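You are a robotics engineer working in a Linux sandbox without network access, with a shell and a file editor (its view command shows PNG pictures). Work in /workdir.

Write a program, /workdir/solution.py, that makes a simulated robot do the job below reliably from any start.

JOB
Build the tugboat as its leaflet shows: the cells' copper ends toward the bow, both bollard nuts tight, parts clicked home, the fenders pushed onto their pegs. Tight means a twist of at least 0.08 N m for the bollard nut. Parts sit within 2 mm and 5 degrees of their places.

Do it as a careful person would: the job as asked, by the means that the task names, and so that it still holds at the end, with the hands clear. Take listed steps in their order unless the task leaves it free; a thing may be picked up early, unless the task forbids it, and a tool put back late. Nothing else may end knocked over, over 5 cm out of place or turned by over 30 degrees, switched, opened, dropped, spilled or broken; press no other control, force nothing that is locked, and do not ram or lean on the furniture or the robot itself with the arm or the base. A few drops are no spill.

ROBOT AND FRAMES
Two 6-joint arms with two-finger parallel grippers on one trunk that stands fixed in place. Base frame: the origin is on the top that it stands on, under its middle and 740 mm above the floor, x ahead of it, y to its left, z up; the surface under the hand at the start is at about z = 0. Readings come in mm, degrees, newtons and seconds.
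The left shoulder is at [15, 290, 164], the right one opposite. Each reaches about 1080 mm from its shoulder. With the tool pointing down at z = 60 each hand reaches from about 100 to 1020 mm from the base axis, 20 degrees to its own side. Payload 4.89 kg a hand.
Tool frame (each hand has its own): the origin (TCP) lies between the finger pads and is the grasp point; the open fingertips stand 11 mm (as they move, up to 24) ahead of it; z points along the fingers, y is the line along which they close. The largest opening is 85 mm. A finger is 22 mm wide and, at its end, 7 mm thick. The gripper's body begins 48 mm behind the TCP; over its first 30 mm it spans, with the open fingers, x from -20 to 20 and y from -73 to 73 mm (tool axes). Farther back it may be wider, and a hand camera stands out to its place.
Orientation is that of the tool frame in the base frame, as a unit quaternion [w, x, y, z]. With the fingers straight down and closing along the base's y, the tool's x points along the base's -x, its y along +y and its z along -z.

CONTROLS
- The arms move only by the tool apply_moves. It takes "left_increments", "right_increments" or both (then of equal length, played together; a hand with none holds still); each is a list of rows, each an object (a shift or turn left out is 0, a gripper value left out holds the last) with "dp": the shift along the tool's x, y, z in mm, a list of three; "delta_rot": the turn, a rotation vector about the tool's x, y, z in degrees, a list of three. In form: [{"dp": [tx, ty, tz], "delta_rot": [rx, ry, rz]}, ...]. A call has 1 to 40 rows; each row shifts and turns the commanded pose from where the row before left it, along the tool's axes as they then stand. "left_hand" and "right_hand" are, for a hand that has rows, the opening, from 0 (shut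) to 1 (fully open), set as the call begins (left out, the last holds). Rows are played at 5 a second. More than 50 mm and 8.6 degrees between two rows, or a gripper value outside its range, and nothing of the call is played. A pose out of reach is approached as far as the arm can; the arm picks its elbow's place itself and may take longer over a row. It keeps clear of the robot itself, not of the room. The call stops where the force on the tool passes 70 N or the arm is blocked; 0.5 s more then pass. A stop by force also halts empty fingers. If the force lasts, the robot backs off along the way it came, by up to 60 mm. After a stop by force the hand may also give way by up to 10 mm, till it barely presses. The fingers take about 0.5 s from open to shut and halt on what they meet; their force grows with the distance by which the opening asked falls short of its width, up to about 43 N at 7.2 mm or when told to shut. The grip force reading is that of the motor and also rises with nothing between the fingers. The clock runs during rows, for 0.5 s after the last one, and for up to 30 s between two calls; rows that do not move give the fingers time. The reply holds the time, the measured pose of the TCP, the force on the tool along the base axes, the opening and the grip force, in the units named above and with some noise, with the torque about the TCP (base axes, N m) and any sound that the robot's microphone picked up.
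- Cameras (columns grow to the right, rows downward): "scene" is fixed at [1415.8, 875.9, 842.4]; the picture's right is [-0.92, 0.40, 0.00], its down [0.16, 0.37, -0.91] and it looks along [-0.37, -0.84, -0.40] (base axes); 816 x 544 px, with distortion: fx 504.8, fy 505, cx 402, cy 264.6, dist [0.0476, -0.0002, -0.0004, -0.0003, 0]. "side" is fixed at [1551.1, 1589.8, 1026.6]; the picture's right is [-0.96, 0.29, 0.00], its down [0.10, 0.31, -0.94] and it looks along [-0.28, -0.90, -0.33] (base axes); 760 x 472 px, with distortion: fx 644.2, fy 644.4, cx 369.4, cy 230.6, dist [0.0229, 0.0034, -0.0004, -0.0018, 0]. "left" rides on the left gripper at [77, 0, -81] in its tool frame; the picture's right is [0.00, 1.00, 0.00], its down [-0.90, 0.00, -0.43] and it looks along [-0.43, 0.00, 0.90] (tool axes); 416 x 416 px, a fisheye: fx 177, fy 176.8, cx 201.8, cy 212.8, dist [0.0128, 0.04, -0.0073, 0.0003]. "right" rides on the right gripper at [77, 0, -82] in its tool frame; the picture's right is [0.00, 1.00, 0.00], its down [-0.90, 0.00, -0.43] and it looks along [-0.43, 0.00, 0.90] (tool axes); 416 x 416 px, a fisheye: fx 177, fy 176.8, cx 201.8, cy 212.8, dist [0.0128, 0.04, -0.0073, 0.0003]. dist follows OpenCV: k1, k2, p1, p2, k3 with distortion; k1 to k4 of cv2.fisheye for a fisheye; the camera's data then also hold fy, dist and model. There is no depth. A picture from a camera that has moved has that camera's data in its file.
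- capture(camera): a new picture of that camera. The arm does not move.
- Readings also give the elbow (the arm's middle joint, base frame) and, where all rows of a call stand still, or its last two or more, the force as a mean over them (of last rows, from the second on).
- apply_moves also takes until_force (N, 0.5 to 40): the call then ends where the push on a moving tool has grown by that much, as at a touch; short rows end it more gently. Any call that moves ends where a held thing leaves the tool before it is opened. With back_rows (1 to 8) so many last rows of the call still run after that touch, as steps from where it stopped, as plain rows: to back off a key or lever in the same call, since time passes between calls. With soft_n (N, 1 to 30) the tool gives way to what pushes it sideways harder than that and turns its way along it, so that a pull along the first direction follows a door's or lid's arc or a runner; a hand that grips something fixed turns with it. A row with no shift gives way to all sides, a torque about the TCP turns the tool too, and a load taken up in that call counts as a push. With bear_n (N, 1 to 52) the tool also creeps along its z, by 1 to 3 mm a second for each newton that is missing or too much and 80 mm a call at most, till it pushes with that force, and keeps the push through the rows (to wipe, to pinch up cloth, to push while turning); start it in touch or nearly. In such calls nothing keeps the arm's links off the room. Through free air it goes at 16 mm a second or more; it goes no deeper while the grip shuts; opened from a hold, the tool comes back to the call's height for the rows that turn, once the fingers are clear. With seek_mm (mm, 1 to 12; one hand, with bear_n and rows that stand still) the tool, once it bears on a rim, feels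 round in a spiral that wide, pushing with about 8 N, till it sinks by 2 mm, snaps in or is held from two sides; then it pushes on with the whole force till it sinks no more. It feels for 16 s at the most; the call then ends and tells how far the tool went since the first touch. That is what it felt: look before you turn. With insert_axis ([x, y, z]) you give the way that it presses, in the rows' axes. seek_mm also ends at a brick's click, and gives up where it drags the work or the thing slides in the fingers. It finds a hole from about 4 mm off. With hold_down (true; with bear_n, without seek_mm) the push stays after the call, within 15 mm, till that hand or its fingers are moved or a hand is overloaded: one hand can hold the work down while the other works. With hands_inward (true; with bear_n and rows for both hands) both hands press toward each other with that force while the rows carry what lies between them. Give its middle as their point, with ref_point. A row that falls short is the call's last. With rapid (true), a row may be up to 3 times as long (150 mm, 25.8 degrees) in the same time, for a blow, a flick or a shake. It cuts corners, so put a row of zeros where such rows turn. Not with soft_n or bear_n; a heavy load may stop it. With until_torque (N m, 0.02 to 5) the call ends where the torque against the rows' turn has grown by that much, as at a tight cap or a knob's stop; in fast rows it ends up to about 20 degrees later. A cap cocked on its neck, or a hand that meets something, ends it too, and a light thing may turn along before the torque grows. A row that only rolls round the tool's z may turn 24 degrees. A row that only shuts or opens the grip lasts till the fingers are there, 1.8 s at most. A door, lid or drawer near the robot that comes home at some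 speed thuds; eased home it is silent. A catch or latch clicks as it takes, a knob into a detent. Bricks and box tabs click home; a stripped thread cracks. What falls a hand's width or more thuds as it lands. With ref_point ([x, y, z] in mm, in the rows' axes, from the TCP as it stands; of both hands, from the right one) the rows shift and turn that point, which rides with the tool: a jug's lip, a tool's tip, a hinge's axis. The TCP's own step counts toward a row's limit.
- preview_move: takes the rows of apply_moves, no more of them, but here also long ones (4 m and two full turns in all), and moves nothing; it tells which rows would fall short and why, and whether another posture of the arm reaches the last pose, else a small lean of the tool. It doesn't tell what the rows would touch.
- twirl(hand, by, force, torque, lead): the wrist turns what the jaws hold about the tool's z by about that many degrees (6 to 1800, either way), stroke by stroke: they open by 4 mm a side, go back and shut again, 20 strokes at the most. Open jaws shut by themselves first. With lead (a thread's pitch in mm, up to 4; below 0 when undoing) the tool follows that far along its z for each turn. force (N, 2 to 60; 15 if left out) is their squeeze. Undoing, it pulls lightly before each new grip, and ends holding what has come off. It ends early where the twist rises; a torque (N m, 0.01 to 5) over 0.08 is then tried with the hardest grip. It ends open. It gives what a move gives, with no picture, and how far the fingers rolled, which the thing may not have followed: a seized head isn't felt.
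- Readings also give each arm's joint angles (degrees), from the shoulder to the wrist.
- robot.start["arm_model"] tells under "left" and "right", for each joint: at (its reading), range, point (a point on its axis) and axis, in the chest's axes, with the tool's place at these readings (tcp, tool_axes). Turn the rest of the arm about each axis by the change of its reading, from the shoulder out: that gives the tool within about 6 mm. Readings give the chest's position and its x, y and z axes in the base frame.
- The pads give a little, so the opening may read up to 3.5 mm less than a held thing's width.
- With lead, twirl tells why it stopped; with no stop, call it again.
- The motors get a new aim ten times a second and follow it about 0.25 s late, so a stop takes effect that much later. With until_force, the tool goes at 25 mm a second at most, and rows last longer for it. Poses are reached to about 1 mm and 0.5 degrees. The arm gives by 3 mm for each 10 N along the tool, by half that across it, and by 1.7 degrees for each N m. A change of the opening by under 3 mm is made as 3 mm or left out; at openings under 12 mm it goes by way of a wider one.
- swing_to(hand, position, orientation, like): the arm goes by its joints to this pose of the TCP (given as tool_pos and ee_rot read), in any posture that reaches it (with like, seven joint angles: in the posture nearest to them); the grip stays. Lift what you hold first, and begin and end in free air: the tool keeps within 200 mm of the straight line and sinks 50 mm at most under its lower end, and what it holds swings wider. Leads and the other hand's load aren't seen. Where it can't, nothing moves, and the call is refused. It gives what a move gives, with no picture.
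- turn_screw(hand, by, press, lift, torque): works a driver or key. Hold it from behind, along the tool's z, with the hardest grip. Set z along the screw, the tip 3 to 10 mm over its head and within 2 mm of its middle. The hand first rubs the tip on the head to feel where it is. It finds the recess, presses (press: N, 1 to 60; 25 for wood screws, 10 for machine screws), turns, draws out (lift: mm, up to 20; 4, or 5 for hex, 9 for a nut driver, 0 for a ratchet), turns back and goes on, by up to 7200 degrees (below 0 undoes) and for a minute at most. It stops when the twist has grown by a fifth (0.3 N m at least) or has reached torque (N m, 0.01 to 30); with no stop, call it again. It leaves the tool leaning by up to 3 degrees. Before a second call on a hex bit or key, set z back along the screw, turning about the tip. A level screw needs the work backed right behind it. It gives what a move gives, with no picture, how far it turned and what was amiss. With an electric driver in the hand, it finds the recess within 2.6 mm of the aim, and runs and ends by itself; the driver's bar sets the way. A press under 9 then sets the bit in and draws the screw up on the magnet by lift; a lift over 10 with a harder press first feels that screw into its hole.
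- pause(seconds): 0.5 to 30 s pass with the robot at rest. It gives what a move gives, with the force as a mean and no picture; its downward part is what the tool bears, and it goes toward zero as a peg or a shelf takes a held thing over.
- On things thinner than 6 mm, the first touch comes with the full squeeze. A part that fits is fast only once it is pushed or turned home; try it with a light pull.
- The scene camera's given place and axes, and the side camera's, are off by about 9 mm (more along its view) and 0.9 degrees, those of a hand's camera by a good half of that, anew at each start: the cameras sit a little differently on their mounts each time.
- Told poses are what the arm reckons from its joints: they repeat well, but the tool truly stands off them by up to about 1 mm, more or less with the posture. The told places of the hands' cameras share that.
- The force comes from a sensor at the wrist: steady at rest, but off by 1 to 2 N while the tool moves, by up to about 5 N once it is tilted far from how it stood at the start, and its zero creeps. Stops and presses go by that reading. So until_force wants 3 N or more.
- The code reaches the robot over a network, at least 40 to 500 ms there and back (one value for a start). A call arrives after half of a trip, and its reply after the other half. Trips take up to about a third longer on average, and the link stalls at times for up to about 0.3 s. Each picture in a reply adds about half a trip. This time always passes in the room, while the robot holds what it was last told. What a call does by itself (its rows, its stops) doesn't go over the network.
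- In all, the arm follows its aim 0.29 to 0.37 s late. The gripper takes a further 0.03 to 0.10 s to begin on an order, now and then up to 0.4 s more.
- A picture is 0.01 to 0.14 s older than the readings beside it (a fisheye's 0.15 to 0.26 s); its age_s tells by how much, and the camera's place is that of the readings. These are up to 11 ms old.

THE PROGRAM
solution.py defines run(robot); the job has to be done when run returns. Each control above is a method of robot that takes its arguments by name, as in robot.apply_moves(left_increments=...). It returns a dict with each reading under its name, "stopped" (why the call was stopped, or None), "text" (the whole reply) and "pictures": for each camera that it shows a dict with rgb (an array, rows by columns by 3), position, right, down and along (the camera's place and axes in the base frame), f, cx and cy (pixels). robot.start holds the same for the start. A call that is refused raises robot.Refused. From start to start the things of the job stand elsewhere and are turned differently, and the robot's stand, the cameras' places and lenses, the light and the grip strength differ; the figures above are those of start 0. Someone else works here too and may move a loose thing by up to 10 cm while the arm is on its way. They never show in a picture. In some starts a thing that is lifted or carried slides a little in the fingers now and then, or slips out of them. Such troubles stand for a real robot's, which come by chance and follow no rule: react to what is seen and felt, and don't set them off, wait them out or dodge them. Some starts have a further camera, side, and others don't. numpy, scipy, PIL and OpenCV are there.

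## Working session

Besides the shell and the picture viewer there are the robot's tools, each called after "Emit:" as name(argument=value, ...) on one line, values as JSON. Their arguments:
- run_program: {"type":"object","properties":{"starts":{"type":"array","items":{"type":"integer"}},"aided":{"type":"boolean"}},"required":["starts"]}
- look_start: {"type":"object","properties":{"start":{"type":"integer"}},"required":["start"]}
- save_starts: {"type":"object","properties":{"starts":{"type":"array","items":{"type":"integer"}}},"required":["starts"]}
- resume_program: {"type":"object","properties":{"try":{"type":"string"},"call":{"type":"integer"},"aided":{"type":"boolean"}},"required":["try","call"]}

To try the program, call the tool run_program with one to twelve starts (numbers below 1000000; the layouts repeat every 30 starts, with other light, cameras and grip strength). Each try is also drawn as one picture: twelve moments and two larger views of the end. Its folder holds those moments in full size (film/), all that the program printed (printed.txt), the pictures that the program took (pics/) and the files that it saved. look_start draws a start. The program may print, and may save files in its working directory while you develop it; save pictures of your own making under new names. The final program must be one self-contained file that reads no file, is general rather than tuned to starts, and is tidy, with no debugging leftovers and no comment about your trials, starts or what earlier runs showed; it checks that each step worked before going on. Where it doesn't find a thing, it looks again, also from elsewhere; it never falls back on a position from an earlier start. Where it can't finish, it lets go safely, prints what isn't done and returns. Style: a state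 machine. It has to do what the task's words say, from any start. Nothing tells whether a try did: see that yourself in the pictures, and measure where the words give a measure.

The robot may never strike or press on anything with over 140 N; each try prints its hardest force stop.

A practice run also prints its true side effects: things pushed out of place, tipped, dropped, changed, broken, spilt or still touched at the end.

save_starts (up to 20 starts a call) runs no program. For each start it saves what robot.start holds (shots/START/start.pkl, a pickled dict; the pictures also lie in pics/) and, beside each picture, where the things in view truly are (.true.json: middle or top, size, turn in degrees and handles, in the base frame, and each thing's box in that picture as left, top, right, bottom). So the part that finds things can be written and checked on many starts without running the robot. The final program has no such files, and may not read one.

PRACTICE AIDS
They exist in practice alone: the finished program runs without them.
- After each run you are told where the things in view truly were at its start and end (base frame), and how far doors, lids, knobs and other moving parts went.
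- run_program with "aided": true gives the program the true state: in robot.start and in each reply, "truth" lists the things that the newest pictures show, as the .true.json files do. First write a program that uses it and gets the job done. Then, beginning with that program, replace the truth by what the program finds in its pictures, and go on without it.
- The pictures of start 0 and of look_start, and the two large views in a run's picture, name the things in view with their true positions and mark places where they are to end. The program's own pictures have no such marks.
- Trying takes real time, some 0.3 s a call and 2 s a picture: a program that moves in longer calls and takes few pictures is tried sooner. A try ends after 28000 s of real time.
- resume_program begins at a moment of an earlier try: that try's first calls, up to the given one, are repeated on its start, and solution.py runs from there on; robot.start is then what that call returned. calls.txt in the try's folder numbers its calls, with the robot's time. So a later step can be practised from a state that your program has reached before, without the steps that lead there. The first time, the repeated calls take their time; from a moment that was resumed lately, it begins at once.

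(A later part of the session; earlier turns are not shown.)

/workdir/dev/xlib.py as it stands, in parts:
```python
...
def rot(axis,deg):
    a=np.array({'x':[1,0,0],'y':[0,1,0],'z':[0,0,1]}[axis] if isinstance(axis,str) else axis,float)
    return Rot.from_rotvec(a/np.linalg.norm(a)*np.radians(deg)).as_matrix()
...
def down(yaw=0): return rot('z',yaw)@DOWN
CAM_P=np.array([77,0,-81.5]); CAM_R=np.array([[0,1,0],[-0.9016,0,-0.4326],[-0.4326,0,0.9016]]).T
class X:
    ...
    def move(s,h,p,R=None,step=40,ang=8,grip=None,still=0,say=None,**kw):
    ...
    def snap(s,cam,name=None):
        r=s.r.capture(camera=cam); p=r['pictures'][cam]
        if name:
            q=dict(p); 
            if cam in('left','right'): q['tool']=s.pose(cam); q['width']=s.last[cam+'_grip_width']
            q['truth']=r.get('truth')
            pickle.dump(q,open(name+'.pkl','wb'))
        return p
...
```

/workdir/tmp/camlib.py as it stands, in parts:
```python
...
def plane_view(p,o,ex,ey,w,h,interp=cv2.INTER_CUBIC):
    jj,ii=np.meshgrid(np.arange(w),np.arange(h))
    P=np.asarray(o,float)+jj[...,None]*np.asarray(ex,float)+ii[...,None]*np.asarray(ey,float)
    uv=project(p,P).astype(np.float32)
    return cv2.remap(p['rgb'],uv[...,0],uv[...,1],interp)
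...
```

View /workdir/tmp/a.png

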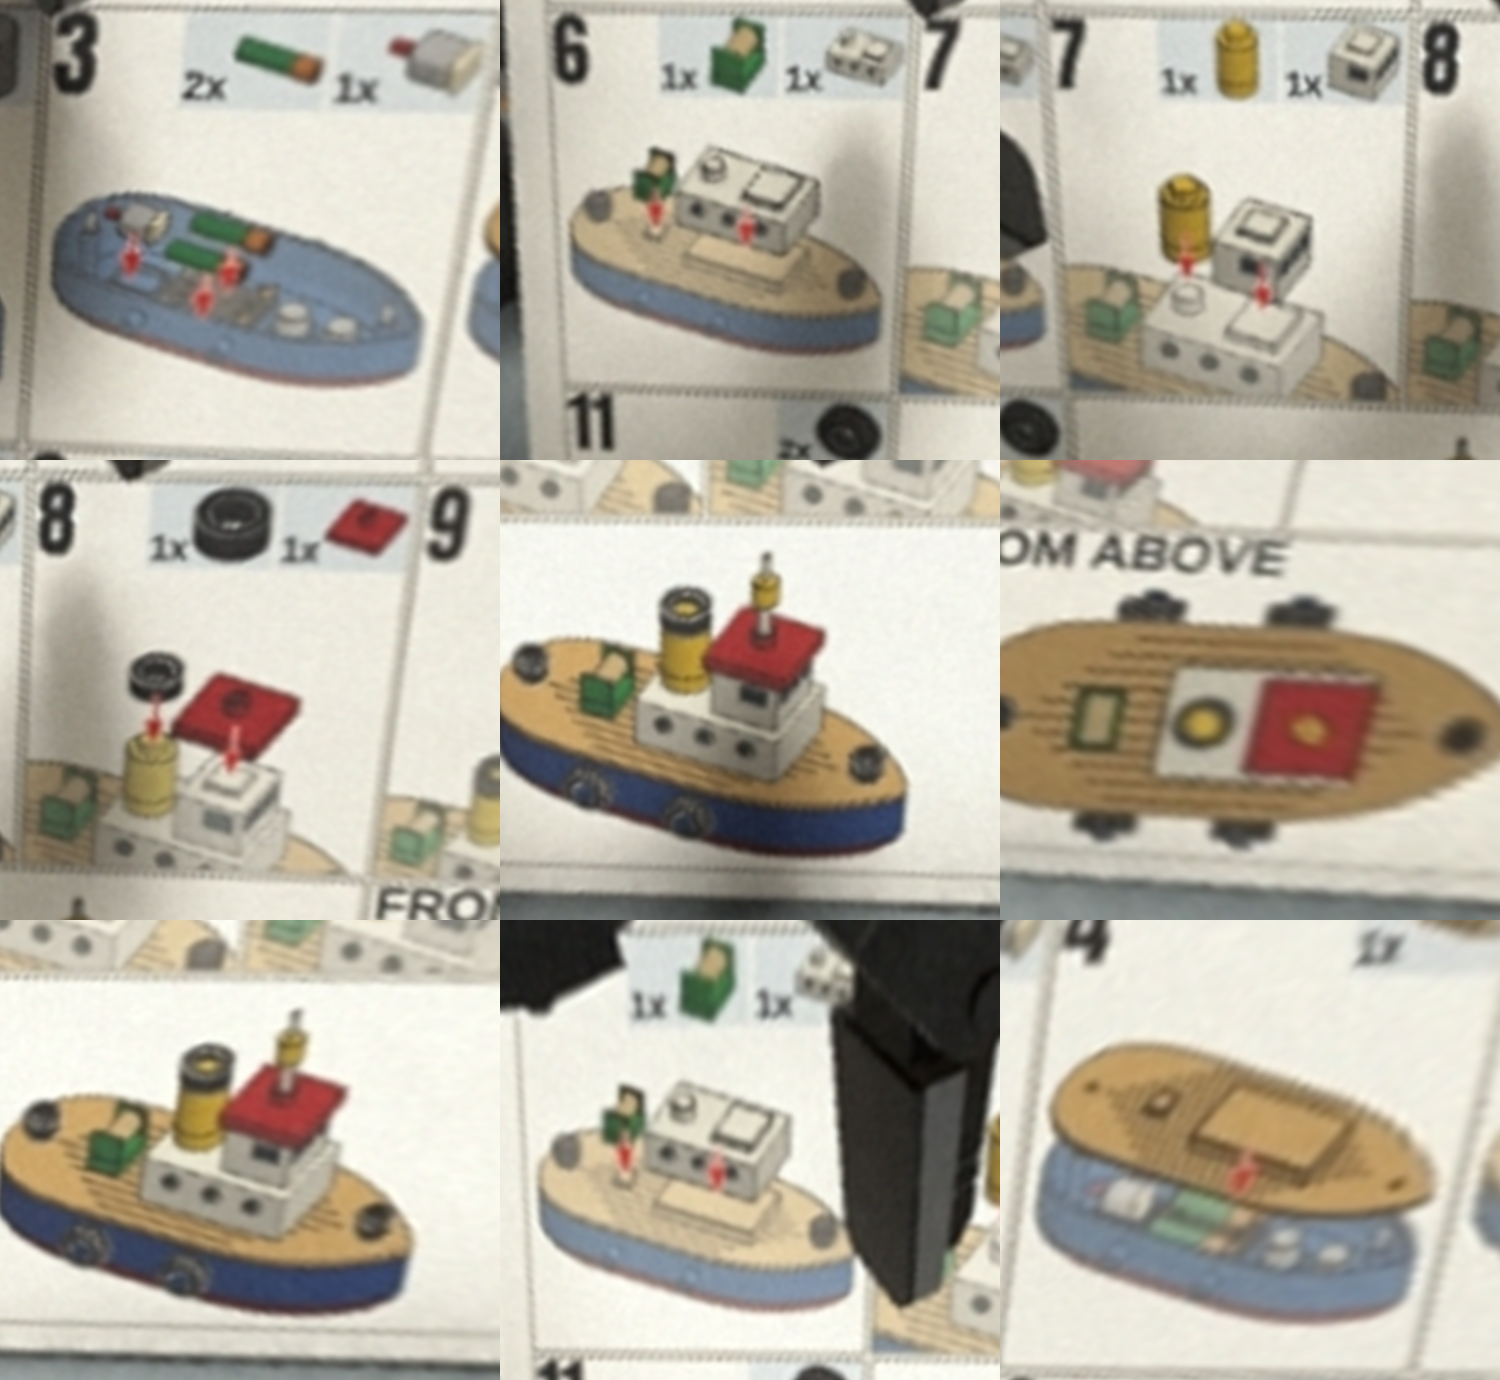

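```bash
cd /workdir
cat > tmp/a.py <<'E'
import sys; sys.path.insert(0,'tmp')
from camlib import *
import pickle
for s in range(30):
    d=pickle.load(open(f'shots/{s}/start.pkl','rb'))
    o=[]
    for c in('left','right'):
        g=d['pictures'][c]['rgb'].astype(np.float32).mean(2)
        m=np.zeros_like(g,np.uint8);cv2.circle(m,(205,210),150,1,-1)
        def gm(a): return np.hypot(cv2.Sobel(a,5,1,0),cv2.Sobel(a,5,0,1))
        g1=gm(g);g2=gm(cv2.GaussianBlur(g,(0,0),1.5))
        k=(m>0)&(g2>np.percentile(g2[m>0],97))&(g2>=cv2.dilate(g2,np.ones((3,3)))*0.9)
        r=np.median(g1[k]/g2[k]); sig=1.5/np.sqrt(r*r-1)
        noise=np.std((g-cv2.GaussianBlur(g,(0,0),2))[365:395,185:225])
        o.append(f'{c} sig {sig:.2f} noise {noise:.1f} age {d["pictures"][c]["age_s"]}')
    print(s,*o, d['pictures']['left']['position']-d['left_tool_pos'], d['pictures']['right']['position']-d['right_tool_pos'])
E
python3 tmp/a.py
```

```text
0 left sig 0.90 noise 0.9 age 0.188 right sig 0.91 noise 1.4 age 0.221 [-77.2  -0.5  81.3] [-76.6  -0.1  82. ]
1 left sig 1.07 noise 1.5 age 0.18 right sig 0.81 noise 2.1 age 0.213 [-77.5   0.1  81.6] [-77.   -0.3  82.2]
2 left sig 1.11 noise 1.8 age 0.213 right sig 0.97 noise 1.6 age 0.16 [-77.4  -0.2  81.5] [-76.7  -0.1  81.9]
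3 left sig 0.85 noise 1.1 age 0.188 right sig 1.12 noise 1.3 age 0.165 [-77.6  -0.3  81.3] [-76.9  -0.3  82.5]
4 left sig 0.85 noise 2.4 age 0.187 right sig 0.90 noise 0.8 age 0.189 [-77.7   0.   81.4] [-76.7  -0.3  82. ]
5 left sig 1.21 noise 1.0 age 0.225 right sig 0.89 noise 2.1 age 0.226 [-77.1  -0.8  81.7] [-76.4  -0.3  82.4]
6 left sig 0.78 noise 2.8 age 0.22 right sig 1.04 noise 1.1 age 0.198 [-76.4  -0.4  81.5] [-76.2   0.3  82.1]
7 left sig 0.89 noise 2.7 age 0.238 right sig 1.17 noise 1.5 age 0.174 [-77.4  -0.3  81.3] [-77.2  -0.5  82.1]
8 left sig 1.09 noise 0.6 age 0.187 right sig 0.97 noise 1.7 age 0.202 [-76.4   0.4  81.6] [-77.2   0.1  81.9]
9 left sig 0.89 noise 1.5 age 0.214 right sig 0.81 noise 1.3 age 0.174 [-77.1  -0.8  81.6] [-76.9  -0.5  82.3]
10 left sig 1.08 noise 0.7 age 0.161 right sig 1.14 noise 2.1 age 0.167 [-76.7  -0.3  81.6] [-76.6  -0.2  82.3]
11 left sig 1.12 noise 1.8 age 0.162 right sig 0.91 noise 1.9 age 0.217 [-76.9  -0.7  81.8] [-76.3   0.   82.3]
12 left sig 1.02 noise 1.4 age 0.193 right sig 0.82 noise 1.6 age 0.21 [-76.9   0.6  81.5] [-77.1   0.4  82.1]
13 left sig 0.99 noise 1.6 age 0.231 right sig 0.78 noise 1.1 age 0.246 [-77.2  -0.3  81.5] [-76.6  -0.2  82.2]
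14 left sig 1.19 noise 0.6 age 0.218 right sig 0.87 noise 1.5 age 0.245 [-77.3   0.   81.6] [-77.1  -0.2  82.2]
15 left sig 1.17 noise 2.3 age 0.23 right sig 1.05 noise 1.5 age 0.22 [-76.5  -0.4  81.3] [-76.6   0.2  82.1]
16 left sig 0.97 noise 1.6 age 0.196 right sig 0.78 noise 1.7 age 0.25 [-77.6   0.3  81.5] [-77.4  -0.4  82.3]
17 left sig 1.14 noise 1.3 age 0.229 right sig 0.83 noise 1.8 age 0.219 [-77.1   0.5  81.6] [-77.5   0.1  82.3]
18 left sig 0.88 noise 2.0 age 0.187 right sig 0.95 noise 0.8 age 0.19 [-76.2  -0.2  81.4] [-76.9   0.3  82.4]
19 left sig 1.06 noise 2.4 age 0.227 right sig 0.88 noise 2.7 age 0.2 [-77.4   0.   81.5] [-76.8  -0.4  82.1]
20 left sig 1.18 noise 0.6 age 0.232 right sig 1.13 noise 1.2 age 0.242 [-76.6  -0.2  81.7] [-76.6   0.2  82.3]
21 left sig 0.89 noise 1.7 age 0.156 right sig 0.96 noise 0.6 age 0.233 [-76.4  -0.1  81.5] [-76.6   0.1  82.1]
22 left sig 0.99 noise 1.0 age 0.207 right sig 0.96 noise 1.8 age 0.212 [-77.6  -0.2  81.5] [-76.9  -0.3  82.3]
23 left sig 0.90 noise 1.8 age 0.214 right sig 1.13 noise 2.1 age 0.218 [-77.2  -0.4  81.7] [-76.5  -0.4  82.3]
24 left sig 0.94 noise 1.1 age 0.251 right sig 0.87 noise 1.0 age 0.241 [-77.2  -0.4  81.4] [-76.5  -0.7  82.5]
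25 left sig 0.96 noise 1.4 age 0.211 right sig 0.77 noise 0.6 age 0.237 [-77.5   0.4  81.7] [-77.1  -0.4  82.1]
26 left sig 1.07 noise 1.1 age 0.172 right sig 0.93 noise 2.1 age 0.166 [-76.8   0.7  81.5] [-77.3   0.6  81.7]
27 left sig 0.83 noise 2.1 age 0.239 right sig 1.00 noise 0.7 age 0.196 [-76.4   0.1  81.6] [-77.2   0.3  82.4]
28 left sig 0.89 noise 0.6 age 0.182 right sig 1.05 noise 2.2 age 0.214 [-77.5   0.2  81.6] [-77.3  -0.2  82.2]
29 left sig 0.83 noise 1.2 age 0.226 right sig 0.98 noise 2.2 age 0.255 [-76.6   0.7  81.5] [-77.2   0.7  82.2]
```

```bash
cd /workdir; cat > dev/e2.py <<'E'
def run(robot):
    x=X(robot)
    x.move('left',[400,560,330],down(0),say='park')
    h='right'; k=[0]
    def view(T,yaw,tilt,ztcp,elev,name):
        R=down(yaw)@rot('y',-tilt)
        c=R@CAM_P
        zc=ztcp+c[2]
        back=(zc-T[2])*np.tan(np.radians(elev))
        d=rot('z',yaw)@np.array([1,0,0.])
        cam=np.array([T[0],T[1],zc])-d*back
        x.move(h,cam-c,R,still=1)
        p=x.snap(h,f'{name}_{k[0]:03d}');k[0]+=1
        print(name,np.round(p['position']),np.round(p['along'],2))
    x.move(h,[480,-100,200],down(0))
    for yaw,tilt,z,elev in((0,0,100,5),(80,30,100,25),(150,30,100,25),(80,0,100,20),(-70,30,100,25),(-140,30,100,25),(-60,0,100,0)):
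        if abs(yaw)<70: tilt=0
        ys=(-90,-40,10,60) if k[0]%8==0 else (60,10,-40,-90)
        for y in ys: view([460,y,25],yaw,tilt,z,elev,'hull')
    x.move(h,[500,0,160],down(0))
    for T,n in (([610,-70,25],'deck'),([610,50,25],'deck'),([570,-260,15],'cradle'),([435,-236,20],'rack'),([371,-351,10],'motor'),([635,-280,15],'cell'),([508,162,25],'wheel'),([426,245,30],'cabin'),([525,280,15],'roof'),([555,155,12],'mast'),([590,280,15],'stand'),([633,262,19],'winch'),([650,345,13],'stack'),([675,195,10],'ring')):
        for yaw,tilt,z,elev in((0,20,85,25),(80,30,85,35),(0,0,85,0),(-80,30,85,35)):
            if T[0]<520 and yaw==0: tilt=0;elev=0
            view(T,yaw,tilt,z,elev,n)
E
cat dev/xlib.py dev/e2.py > solution.py
```

```text
(no output)
```

Emit:
run_program(starts=[13], aided=true)

```text
start 13: the program ran to its end; ended at 244 s after 171 calls; force stops 0; side effects: none; picture: runs/004_start13/film.png
truly, at the start (base frame, mm): ballast slug middle [584.0, -176.0, 20.0], turned 88.0 degrees; ballast slug middle [508.0, -353.0, 10.0], turned 172.0 degrees; tugboat deck middle [610.0, -10.0, 26.0], turned 90.0 degrees; tire fender middle [459.0, -266.0, 27.0], turned 90.0 degrees; tire fender middle [459.0, -206.0, 27.0], turned 90.0 degrees; tire fender middle [411.0, -266.0, 27.0], turned 90.0 degrees; tire fender middle [411.0, -206.0, 27.0], turned 90.0 degrees; boat motor middle [371.0, -351.0, 10.0], turned 8.0 degrees; green cell middle [632.0, -250.0, 16.0], turned 179.0 degrees; green cell middle [642.0, -311.0, 16.0], turned 73.0 degrees; bollard nut middle [593.0, 301.0, 18.0], turned 81.0 degrees; bollard nut middle [437.0, 309.0, 18.0], turned -18.0 degrees; tugboat cabin middle [426.0, 245.0, 29.0], turned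 2.0 degrees; tow winch middle [633.0, 262.0, 19.0], turned -76.0 degrees; wheelhouse middle [508.0, 162.0, 26.0], turned 90.0 degrees; smokestack middle [650.0, 345.0, 13.0], turned 95.0 degrees
truly, at the end (base frame, mm): ballast slug middle [584.0, -176.0, 20.0], turned 88.0 degrees; ballast slug middle [508.0, -353.0, 10.0], turned 172.0 degrees; tugboat deck middle [610.0, -10.0, 26.0], turned 90.0 degrees; tire fender middle [459.0, -266.0, 27.0], turned 90.0 degrees; tire fender middle [459.0, -206.0, 27.0], turned 90.0 degrees; tire fender middle [411.0, -266.0, 27.0], turned 90.0 degrees; tire fender middle [411.0, -206.0, 27.0], turned 90.0 degrees; boat motor middle [371.0, -351.0, 10.0], turned 8.0 degrees; green cell middle [632.0, -250.0, 16.0], turned 179.0 degrees; green cell middle [642.0, -311.0, 16.0], turned 73.0 degrees; bollard nut middle [593.0, 301.0, 18.0], turned 81.0 degrees; bollard nut middle [437.0, 309.0, 18.0], turned -18.0 degrees; tugboat cabin middle [426.0, 245.0, 29.0], turned 2.0 degrees; tow winch middle [633.0, 262.0, 19.0], turned -76.0 degrees; wheelhouse middle [508.0, 162.0, 26.0], turned 90.0 degrees; smokestack middle [650.0, 345.0, 13.0], turned 95.0 degrees
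3 (right hand)': 'the arm was blocked (upper arm on something outside); the commanded pose is now the measured one'}
stack [589. 264. 146.] [ 0.46  0.67 -0.58]
move  err [-76.1   7.3  43.7] 57.36 | t 228.6 p [650.9, 352.3, 128.7] F [0.0, 1.4, 0.7] T [-0.18, 0.01, -0.06] w 85.2 g 0.2 stop stopped in row 3 (right hand): the arm was blocked (upper arm on something outside); the commanded pose is now the measured one {'the right upper arm leant on something, up to 89 N': '', 'hardest press of base, trunk or arm so far': '82 N', 'stops so far': 9, 'stopped in row 3 (right hand)': 'the arm was blocked (upper arm on something outside); the commanded pose is now the measured one'}
stack [586. 269. 167.] [ 0.48  0.63 -0.61]
move  err [-3.2 30.1 57.6] 97.03 | t 231.4 p [652.8, 341.1, 142.6] F [1.0, 0.5, 0.7] T [-0.03, 0.17, 0.03] w 85.2 g 0.0 stop stopped in row 7 (right hand): the arm was blocked (upper arm on something outside); the commanded pose is now the measured one {'the right upper arm leant on something, up to 98 N': '', 'hardest press of base, trunk or arm so far': '95 N', 'stops so far': 10, 'stopped in row 7 (right hand)': 'the arm was blocked (upper arm on something outside); the commanded pose is now the measured one'}
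stack [552. 309. 180.] [ 0.76  0.25 -0.6 ]
ring [617. 196. 136.] [ 0.71  0.   -0.7 ]
ring [662. 120. 118.] [ 0.14  0.81 -0.57]
move  err [-38.2  15.2  16. ] 40.71 | t 239.8 p [713.8, 210.2, 101.0] F [-0.2, 0.5, 0.6] T [-0.08, -0.03, 0.0] w 85.2 g 0.1 stop stopped in row 8 (right hand): the arm was blocked (upper arm on something outside); the commanded pose is now the measured one {'the right upper arm leant on something, up to 74 N': '', 'hardest press of base, trunk or arm so far': '95 N', 'stops so far': 11, 'stopped in row 8 (right hand)': 'the arm was blocked (upper arm on something outside); the commanded pose is now the measured one'}
ring [642. 146. 162.] [ 0.46  0.46 -0.76]
move  err [ 4.7 15.  23.6] 38.82 | t 243.8 p [685.3, 178.0, 108.6] F [1.1, 0.0, -0.1] T [-0.01, 0.14, 0.01] w 85.2 g 0.0 stop stopped in row 13 (right hand): the arm was blocked (upper arm on something outside); the commanded pose is now the measured one {'the right upper arm leant on something, up to 70 N': '', 'hardest press of base, trunk or arm so far': '95 N', 'stops so far': 12, 'stopped in row 13 (right hand)': 'the arm was blocked (upper arm on something outside); the commanded pose is now the measured one'}
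ring [609. 248. 152.] [ 0.56 -0.52 -0.65]
```

```bash
cd /workdir; ls runs
```

```text
003_start0
004_start13
```

```bash
cd /workdir; cut -c1-330 runs/004_start13/printed.txt | tail -62; python3 -c "
import pickle,glob
for f in sorted(glob.glob('runs/004_start13/*.pkl'))[::9]:
    p=pickle.load(open(f,'rb')); print(f,[t['name'] for t in p['truth']] if p['truth'] else None)
print(p['truth'][:2])
"
```

```text
deck [610.  50. 168.] [ 0.43  0.   -0.9 ]
deck [599. 114. 118.] [ 0.14 -0.81 -0.57]
cradle [ 515. -260.  137.] [ 0.71 -0.   -0.7 ]
cradle [ 558. -331.  118.] [ 0.14  0.81 -0.56]
cradle [ 570. -260.  167.] [ 0.43  0.   -0.9 ]
cradle [ 557. -190.  116.] [ 0.14 -0.81 -0.56]
rack [ 436. -236.  167.] [ 0.43  0.   -0.9 ]
rack [ 424. -303.  118.] [ 0.15  0.81 -0.57]
rack [ 435. -236.  167.] [ 0.43  0.   -0.9 ]
rack [ 423. -170.  118.] [ 0.15 -0.81 -0.57]
motor [ 372. -352.  167.] [ 0.43  0.   -0.9 ]
motor [ 360. -424.  118.] [ 0.14  0.81 -0.57]
motor [ 371. -352.  167.] [ 0.43  0.   -0.9 ]
motor [ 358. -277.  117.] [ 0.14 -0.81 -0.56]
cell [ 578. -280.  135.] [ 0.71  0.   -0.7 ]
cell [ 623. -351.  119.] [ 0.15  0.81 -0.56]
cell [ 636. -280.  167.] [ 0.43  0.   -0.9 ]
cell [ 623. -210.  118.] [ 0.15 -0.81 -0.57]
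wheel [509. 163. 166.] [ 0.43 -0.   -0.9 ]
wheel [498.  98. 118.] [ 0.14  0.81 -0.56]
wheel [507. 161. 167.] [ 0.43 -0.   -0.9 ]
wheel [497. 225. 118.] [ 0.14 -0.81 -0.57]
cabin [427. 245. 167.] [ 0.43  0.   -0.9 ]
cabin [415. 185. 118.] [ 0.15  0.81 -0.56]
cabin [426. 245. 166.] [ 0.43 -0.   -0.9 ]
cabin [416. 305. 118.] [ 0.14 -0.81 -0.57]
roof [469. 280. 136.] [ 0.71 -0.   -0.7 ]
roof [513. 210. 118.] [ 0.14  0.81 -0.57]
move  err [-5.9  2.6 13.4] 2.96 | t 179.8 p [596.1, 282.6, 98.4] F [0.6, 0.0, 0.1] T [0.01, 0.12, 0.02] w 85.2 g 0.2 stop stopped in row 12 (right hand): the arm was blocked (upper arm on something outside); the commanded pose is now the measured one {'the right upper arm leant on something, up to 75 N': '', 'hardest press of ba
roof [516. 277. 180.] [ 0.45  0.03 -0.89]
move  err [16.1 10.1 29.2] 22.16 | t 183.4 p [547.3, 254.7, 114.2] F [1.6, 0.3, 0.3] T [-0.06, 0.24, -0.06] w 85.2 g 0.1 stop stopped in row 11 (right hand): the arm was blocked (upper arm on something outside); the commanded pose is now the measured one {'the right upper arm leant on something, up to 77 N': '', 'hardest press o
roof [496. 343. 160.] [ 0.36 -0.65 -0.67]
mast [498. 155. 136.] [ 0.71 -0.   -0.7 ]
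mast [543.  82. 117.] [ 0.14  0.81 -0.56]
mast [554. 154. 167.] [ 0.43  0.   -0.9 ]
mast [543. 228. 118.] [ 0.14 -0.81 -0.57]
stand [534. 280. 136.] [ 0.71  0.   -0.7 ]
stand [578. 210. 118.] [ 0.15  0.81 -0.56]
move  err [-31.2  15.3  16.1] 32.8 | t 206.1 p [635.8, 295.3, 101.1] F [0.6, 0.0, 0.3] T [0.0, 0.09, 0.02] w 85.2 g 0.1 stop stopped in row 9 (right hand): the arm was blocked (upper arm on something outside); the commanded pose is now the measured one {'the right upper arm leant on something, up to 69 N': '', 'hardest press of 
stand [559. 243. 167.] [ 0.48  0.37 -0.79]
move  err [17.8 20.4 30.1] 48.18 | t 209.8 p [614.0, 265.0, 115.1] F [1.1, 1.1, 0.4] T [-0.15, 0.17, -0.02] w 85.2 g 0.1 stop stopped in row 11 (right hand): the arm was blocked (upper arm on something outside); the commanded pose is now the measured one {'the right upper arm leant on something, up to 72 N': '', 'hardest press o
stand [530. 320. 164.] [ 0.61 -0.4  -0.69]
winch [580. 261. 136.] [ 0.72  0.   -0.7 ]
winch [621. 194. 117.] [ 0.15  0.81 -0.57]
move  err [-42.9  20.6  17.8] 44.29 | t 218.3 p [667.1, 282.6, 102.8] F [-0.4, 1.3, 0.5] T [-0.16, -0.07, -0.03] w 85.2 g 0.0 stop stopped in row 8 (right hand): the arm was blocked (upper arm on something outside); the commanded pose is now the measured one {'the right upper arm leant on something, up to 76 N': '', 'hardest pre
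winch [599. 214. 160.] [ 0.45  0.49 -0.75]
move  err [13.1 24.  18. ] 50.38 | t 221.3 p [652.8, 247.8, 103.0] F [1.3, 0.5, 0.6] T [-0.03, 0.21, 0.0] w 85.2 g 0.1 stop stopped in row 12 (right hand): the arm was blocked (upper arm on something outside); the commanded pose is now the measured one {'the right upper arm leant on something, up to 66 N': '', 'hardest press of 
winch [564. 300. 148.] [ 0.65 -0.38 -0.66]
move  err [-37.8 -92.3  27.4] 28.56 | t 222.5 p [655.4, 252.7, 112.4] F [0.5, 0.7, 0.1] T [-0.09, 0.06, 0.01] w 85.2 g 0.0 stop stopped in row 2 (right hand): the arm was blocked (upper arm on something outside); the commanded pose is now the measured one {'the right upper arm leant on something, up to 70 N': '', 'hardest press 
stack [565. 302. 158.] [ 0.66 -0.36 -0.66]
move  err [ -6.8 -27.1  26.3] 25.01 | t 226.6 p [649.2, 351.9, 111.3] F [0.2, 0.6, 0.8] T [-0.07, 0.02, -0.03] w 85.2 g 0.0 stop stopped in row 13 (right hand): the arm was blocked (upper arm on something outside); the commanded pose is now the measured one {'the right upper arm leant on something, up to 72 N': '', 'hardest pres
stack [589. 264. 146.] [ 0.46  0.67 -0.58]
move  err [-76.1   7.3  43.7] 57.36 | t 228.6 p [650.9, 352.3, 128.7] F [0.0, 1.4, 0.7] T [-0.18, 0.01, -0.06] w 85.2 g 0.2 stop stopped in row 3 (right hand): the arm was blocked (upper arm on something outside); the commanded pose is now the measured one {'the right upper arm leant on something, up to 89 N': '', 'hardest press
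stack [586. 269. 167.] [ 0.48  0.63 -0.61]
move  err [-3.2 30.1 57.6] 97.03 | t 231.4 p [652.8, 341.1, 142.6] F [1.0, 0.5, 0.7] T [-0.03, 0.17, 0.03] w 85.2 g 0.0 stop stopped in row 7 (right hand): the arm was blocked (upper arm on something outside); the commanded pose is now the measured one {'the right upper arm leant on something, up to 98 N': '', 'hardest press of 
stack [552. 309. 180.] [ 0.76  0.25 -0.6 ]
ring [617. 196. 136.] [ 0.71  0.   -0.7 ]
ring [662. 120. 118.] [ 0.14  0.81 -0.57]
move  err [-38.2  15.2  16. ] 40.71 | t 239.8 p [713.8, 210.2, 101.0] F [-0.2, 0.5, 0.6] T [-0.08, -0.03, 0.0] w 85.2 g 0.1 stop stopped in row 8 (right hand): the arm was blocked (upper arm on something outside); the commanded pose is now the measured one {'the right upper arm leant on something, up to 74 N': '', 'hardest press
ring [642. 146. 162.] [ 0.46  0.46 -0.76]
move  err [ 4.7 15.  23.6] 38.82 | t 243.8 p [685.3, 178.0, 108.6] F [1.1, 0.0, -0.1] T [-0.01, 0.14, 0.01] w 85.2 g 0.0 stop stopped in row 13 (right hand): the arm was blocked (upper arm on something outside); the commanded pose is now the measured one {'the right upper arm leant on something, up to 70 N': '', 'hardest press o
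ring [609. 248. 152.] [ 0.56 -0.52 -0.65]
runs/004_start13/cabin_056.pkl ['ballast slug', 'ballast slug', 'tugboat deck', 'tire fender', 'tire fender', 'tire fender', 'tire fender', 'boat motor', 'green cell', 'green cell', 'bollard nut', 'bollard nut', 'tugboat cabin', 'tow winch', 'wheelhouse', 'smokestack']
runs/004_start13/cradle_037.pkl ['ballast slug', 'ballast slug', 'tugboat deck', 'tire fender', 'tire fender', 'tire fender', 'tire fender', 'boat motor', 'green cell', 'green cell', 'bollard nut', 'bollard nut', 'tugboat cabin', 'tow winch', 'wheelhouse', 'smokestack']
runs/004_start13/deck_034.pkl ['ballast slug', 'ballast slug', 'tugboat deck', 'tire fender', 'tire fender', 'tire fender', 'tire fender', 'boat motor', 'green cell', 'green cell', 'bollard nut', 'bollard nut', 'tugboat cabin', 'tow winch', 'wheelhouse', 'smokestack']
runs/004_start13/hull_007.pkl ['ballast slug', 'ballast slug', 'tugboat deck', 'tire fender', 'tire fender', 'tire fender', 'tire fender', 'boat motor', 'green cell', 'green cell', 'bollard nut', 'bollard nut', 'tugboat cabin', 'tow winch', 'wheelhouse', 'smokestack']
runs/004_start13/hull_016.pkl ['ballast slug', 'ballast slug', 'tugboat deck', 'tire fender', 'tire fender', 'tire fender', 'tire fender', 'boat motor', 'green cell', 'green cell', 'bollard nut', 'bollard nut', 'tugboat cabin', 'tow winch', 'wheelhouse', 'smokestack']
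runs/004_start13/hull_025.pkl ['ballast slug', 'ballast slug', 'tugboat deck', 'tire fender', 'tire fender', 'tire fender', 'tire fender', 'boat motor', 'green cell', 'green cell', 'bollard nut', 'bollard nut', 'tugboat cabin', 'tow winch', 'wheelhouse', 'smokestack']
runs/004_start13/motor_046.pkl ['ballast slug', 'ballast slug', 'tugboat deck', 'tire fender', 'tire fender', 'tire fender', 'tire fender', 'boat motor', 'green cell', 'green cell', 'bollard nut', 'bollard nut', 'tugboat cabin', 'tow winch', 'wheelhouse', 'smokestack']
runs/004_start13/ring_083.pkl ['ballast slug', 'ballast slug', 'tugboat deck', 'tire fender', 'tire fender', 'tire fender', 'tire fender', 'boat motor', 'green cell', 'green cell', 'bollard nut', 'bollard nut', 'tugboat cabin', 'tow winch', 'wheelhouse', 'smokestack']
runs/004_start13/stand_068.pkl ['ballast slug', 'ballast slug', 'tugboat deck', 'tire fender', 'tire fender', 'tire fender', 'tire fender', 'boat motor', 'green cell', 'green cell', 'bollard nut', 'bollard nut', 'tugboat cabin', 'tow winch', 'wheelhouse', 'smokestack']
runs/004_start13/winch_073.pkl ['ballast slug', 'ballast slug', 'tugboat deck', 'tire fender', 'tire fender', 'tire fender', 'tire fender', 'boat motor', 'green cell', 'green cell', 'bollard nut', 'bollard nut', 'tugboat cabin', 'tow winch', 'wheelhouse', 'smokestack']
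[{'name': 'ballast slug', 'centre': [584.0, -176.0, 20.0], 'size': [20.0, 20.0, 22.0], 'yaw': 88.0, 'tilt': 0, 'foot_top_z': [9.0, 31.0]}, {'name': 'ballast slug', 'centre': [508.0, -353.0, 10.0], 'size': [20.0, 20.0, 22.0], 'yaw': 172.0, 'tilt': 90, 'foot_top_z': [-4.0, 24.0]}]
```

View /workdir/runs/004_start13/film.png

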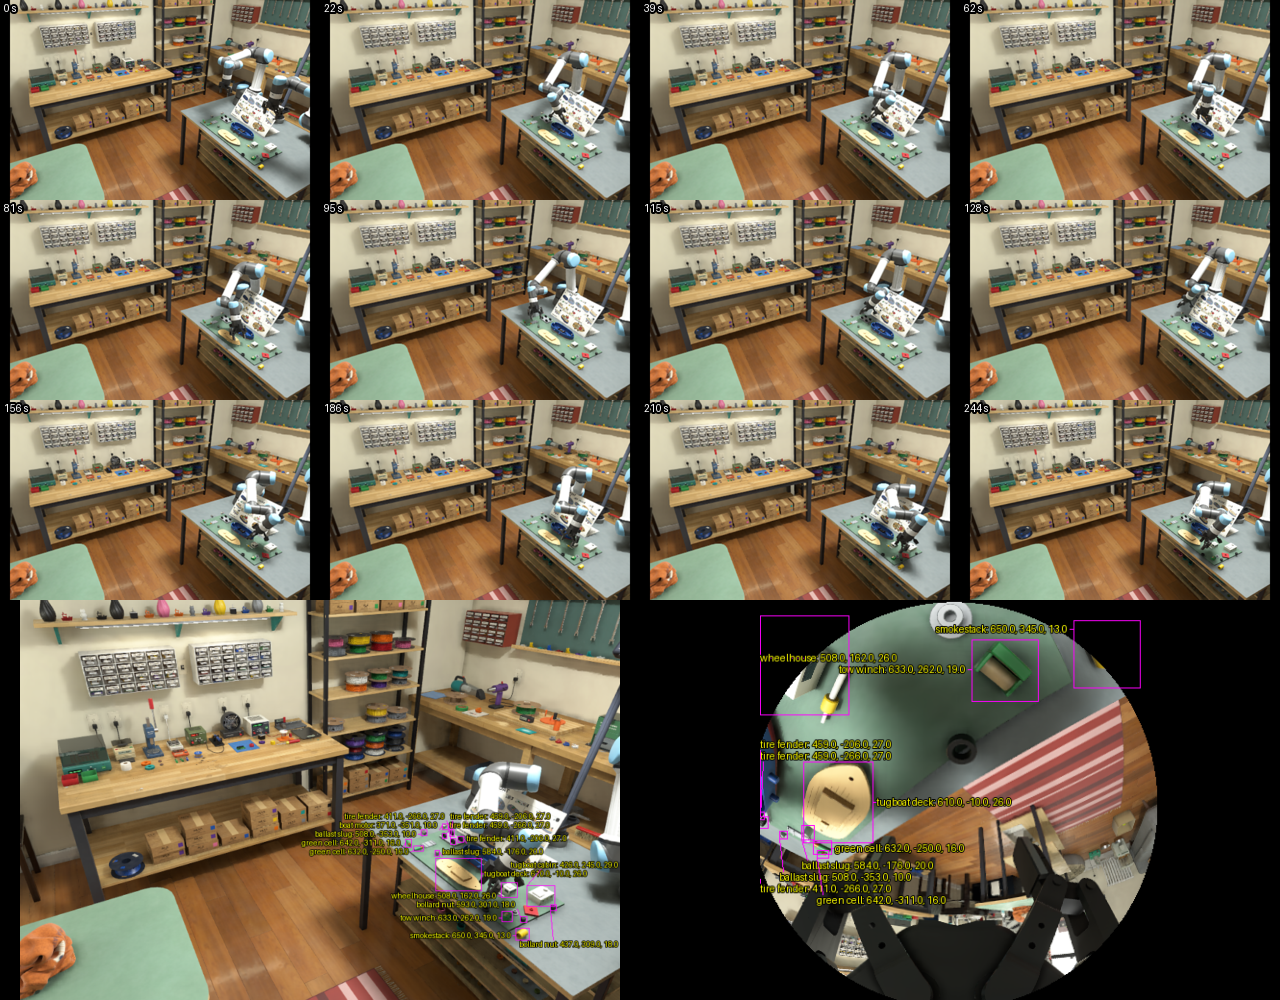

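```bash
cd /workdir; cat >> tmp/camlib.py <<'E'
def look(p,T,span,n=400,up=(0,0,1)):
    T=np.array(T,float);a=T-p['position'];a/=np.linalg.norm(a)
    r=np.cross(a,up)
    if np.linalg.norm(r)<0.15: r=p['right']-a*(a@p['right'])
    r/=np.linalg.norm(r);d=np.cross(a,r);s=span/n
    return plane_view(p,T-(r+d)*span/2,r*s,d*s,n,n,cv2.INTER_LANCZOS4)
def sheet(ims,cols,path):
    ims=list(ims)
    while len(ims)%cols: ims.append(np.zeros_like(ims[0]))
    Image.fromarray(np.vstack([np.hstack(ims[i:i+cols]) for i in range(0,len(ims),cols)])).save(path)
def gam(im,g): return (255*(im/255.)**g).astype(np.uint8)
E
cat > tmp/a.py <<'E'
import sys; sys.path.insert(0,'tmp')
from camlib import *
import pickle,glob
F=sorted(glob.glob('runs/004_start13/hull_*.pkl'))
P=[pickle.load(open(f,'rb')) for f in F]
sheet([gam(look(P[i],[460,y,25],130,500),0.7) for i,y in ((0,-80),(1,-30),(2,30),(7,-80),(6,-30),(4,40),(8,-80),(9,-30),(11,50))],3,'tmp/a.png')
E
python3 tmp/a.py
```

```text
(no output)
```

View /workdir/tmp/a.png

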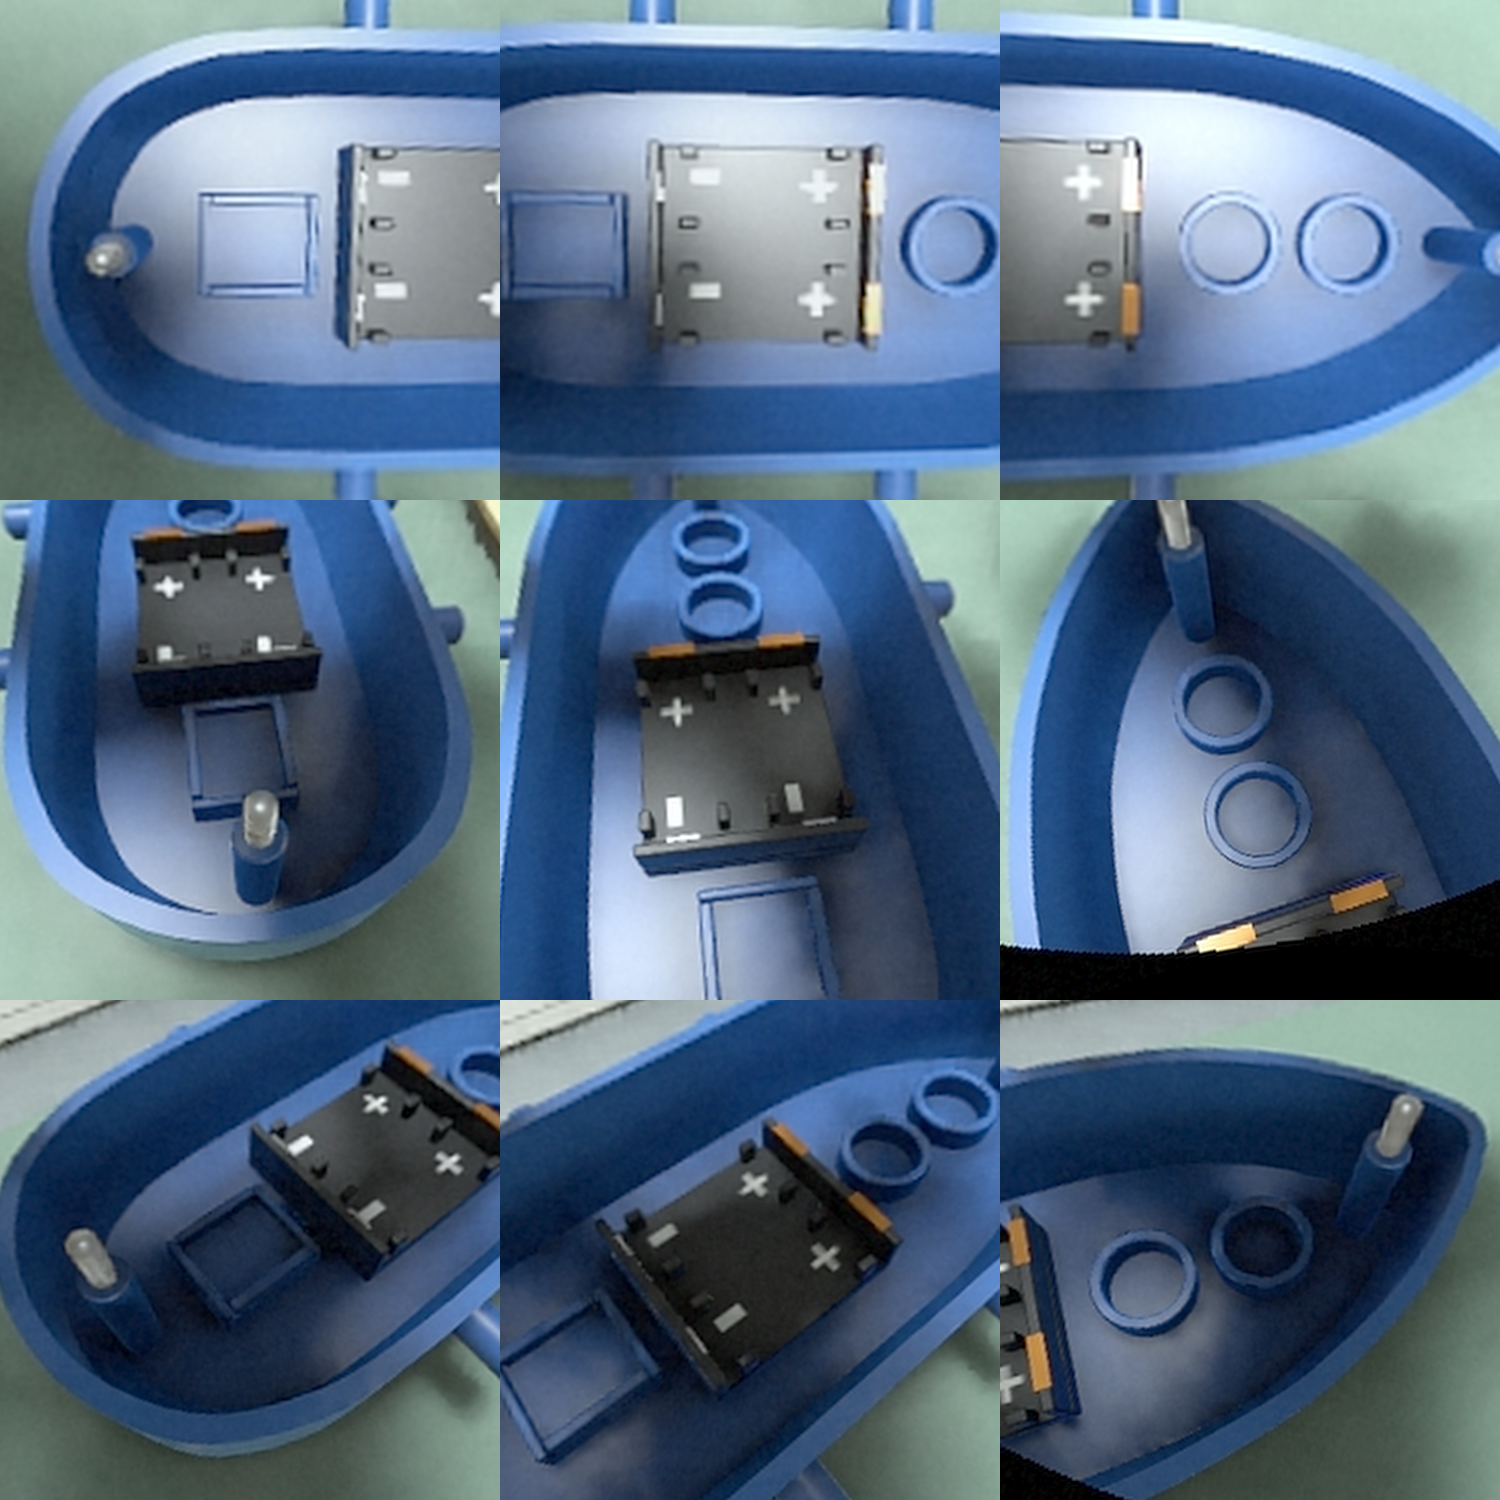

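```bash
cd /workdir; cat > tmp/a.py <<'E'
import sys; sys.path.insert(0,'tmp')
from camlib import *
import pickle,glob
def L(n): return [pickle.load(open(f,'rb')) for f in sorted(glob.glob(f'runs/004_start13/{n}_*.pkl'))]
ims=[]
for n,T,sp,g in (('motor',[371,-351,10],60,1),('wheel',[508,162,26],80,1.6),('cabin',[426,245,29],120,1.6),('mast',[556,152,12],75,1),('winch',[633,262,19],60,1)):
    ims+=[gam(look(p,T,sp,370),g) for p in L(n)]
sheet(ims,4,'tmp/a.png')
ims=[]
for n,T,sp,g in (('roof',[528,280,15],90,1),('stack',[650,345,13],80,1),('ring',[675,195,10],55,0.6),('stand',[590,280,15],80,0.6),('rack',[435,-236,20],130,0.7)):
    ims+=[gam(look(p,T,sp,370),g) for p in L(n)]
sheet(ims,4,'tmp/b.png')
E
python3 tmp/a.py
```

```text
(no output)
```

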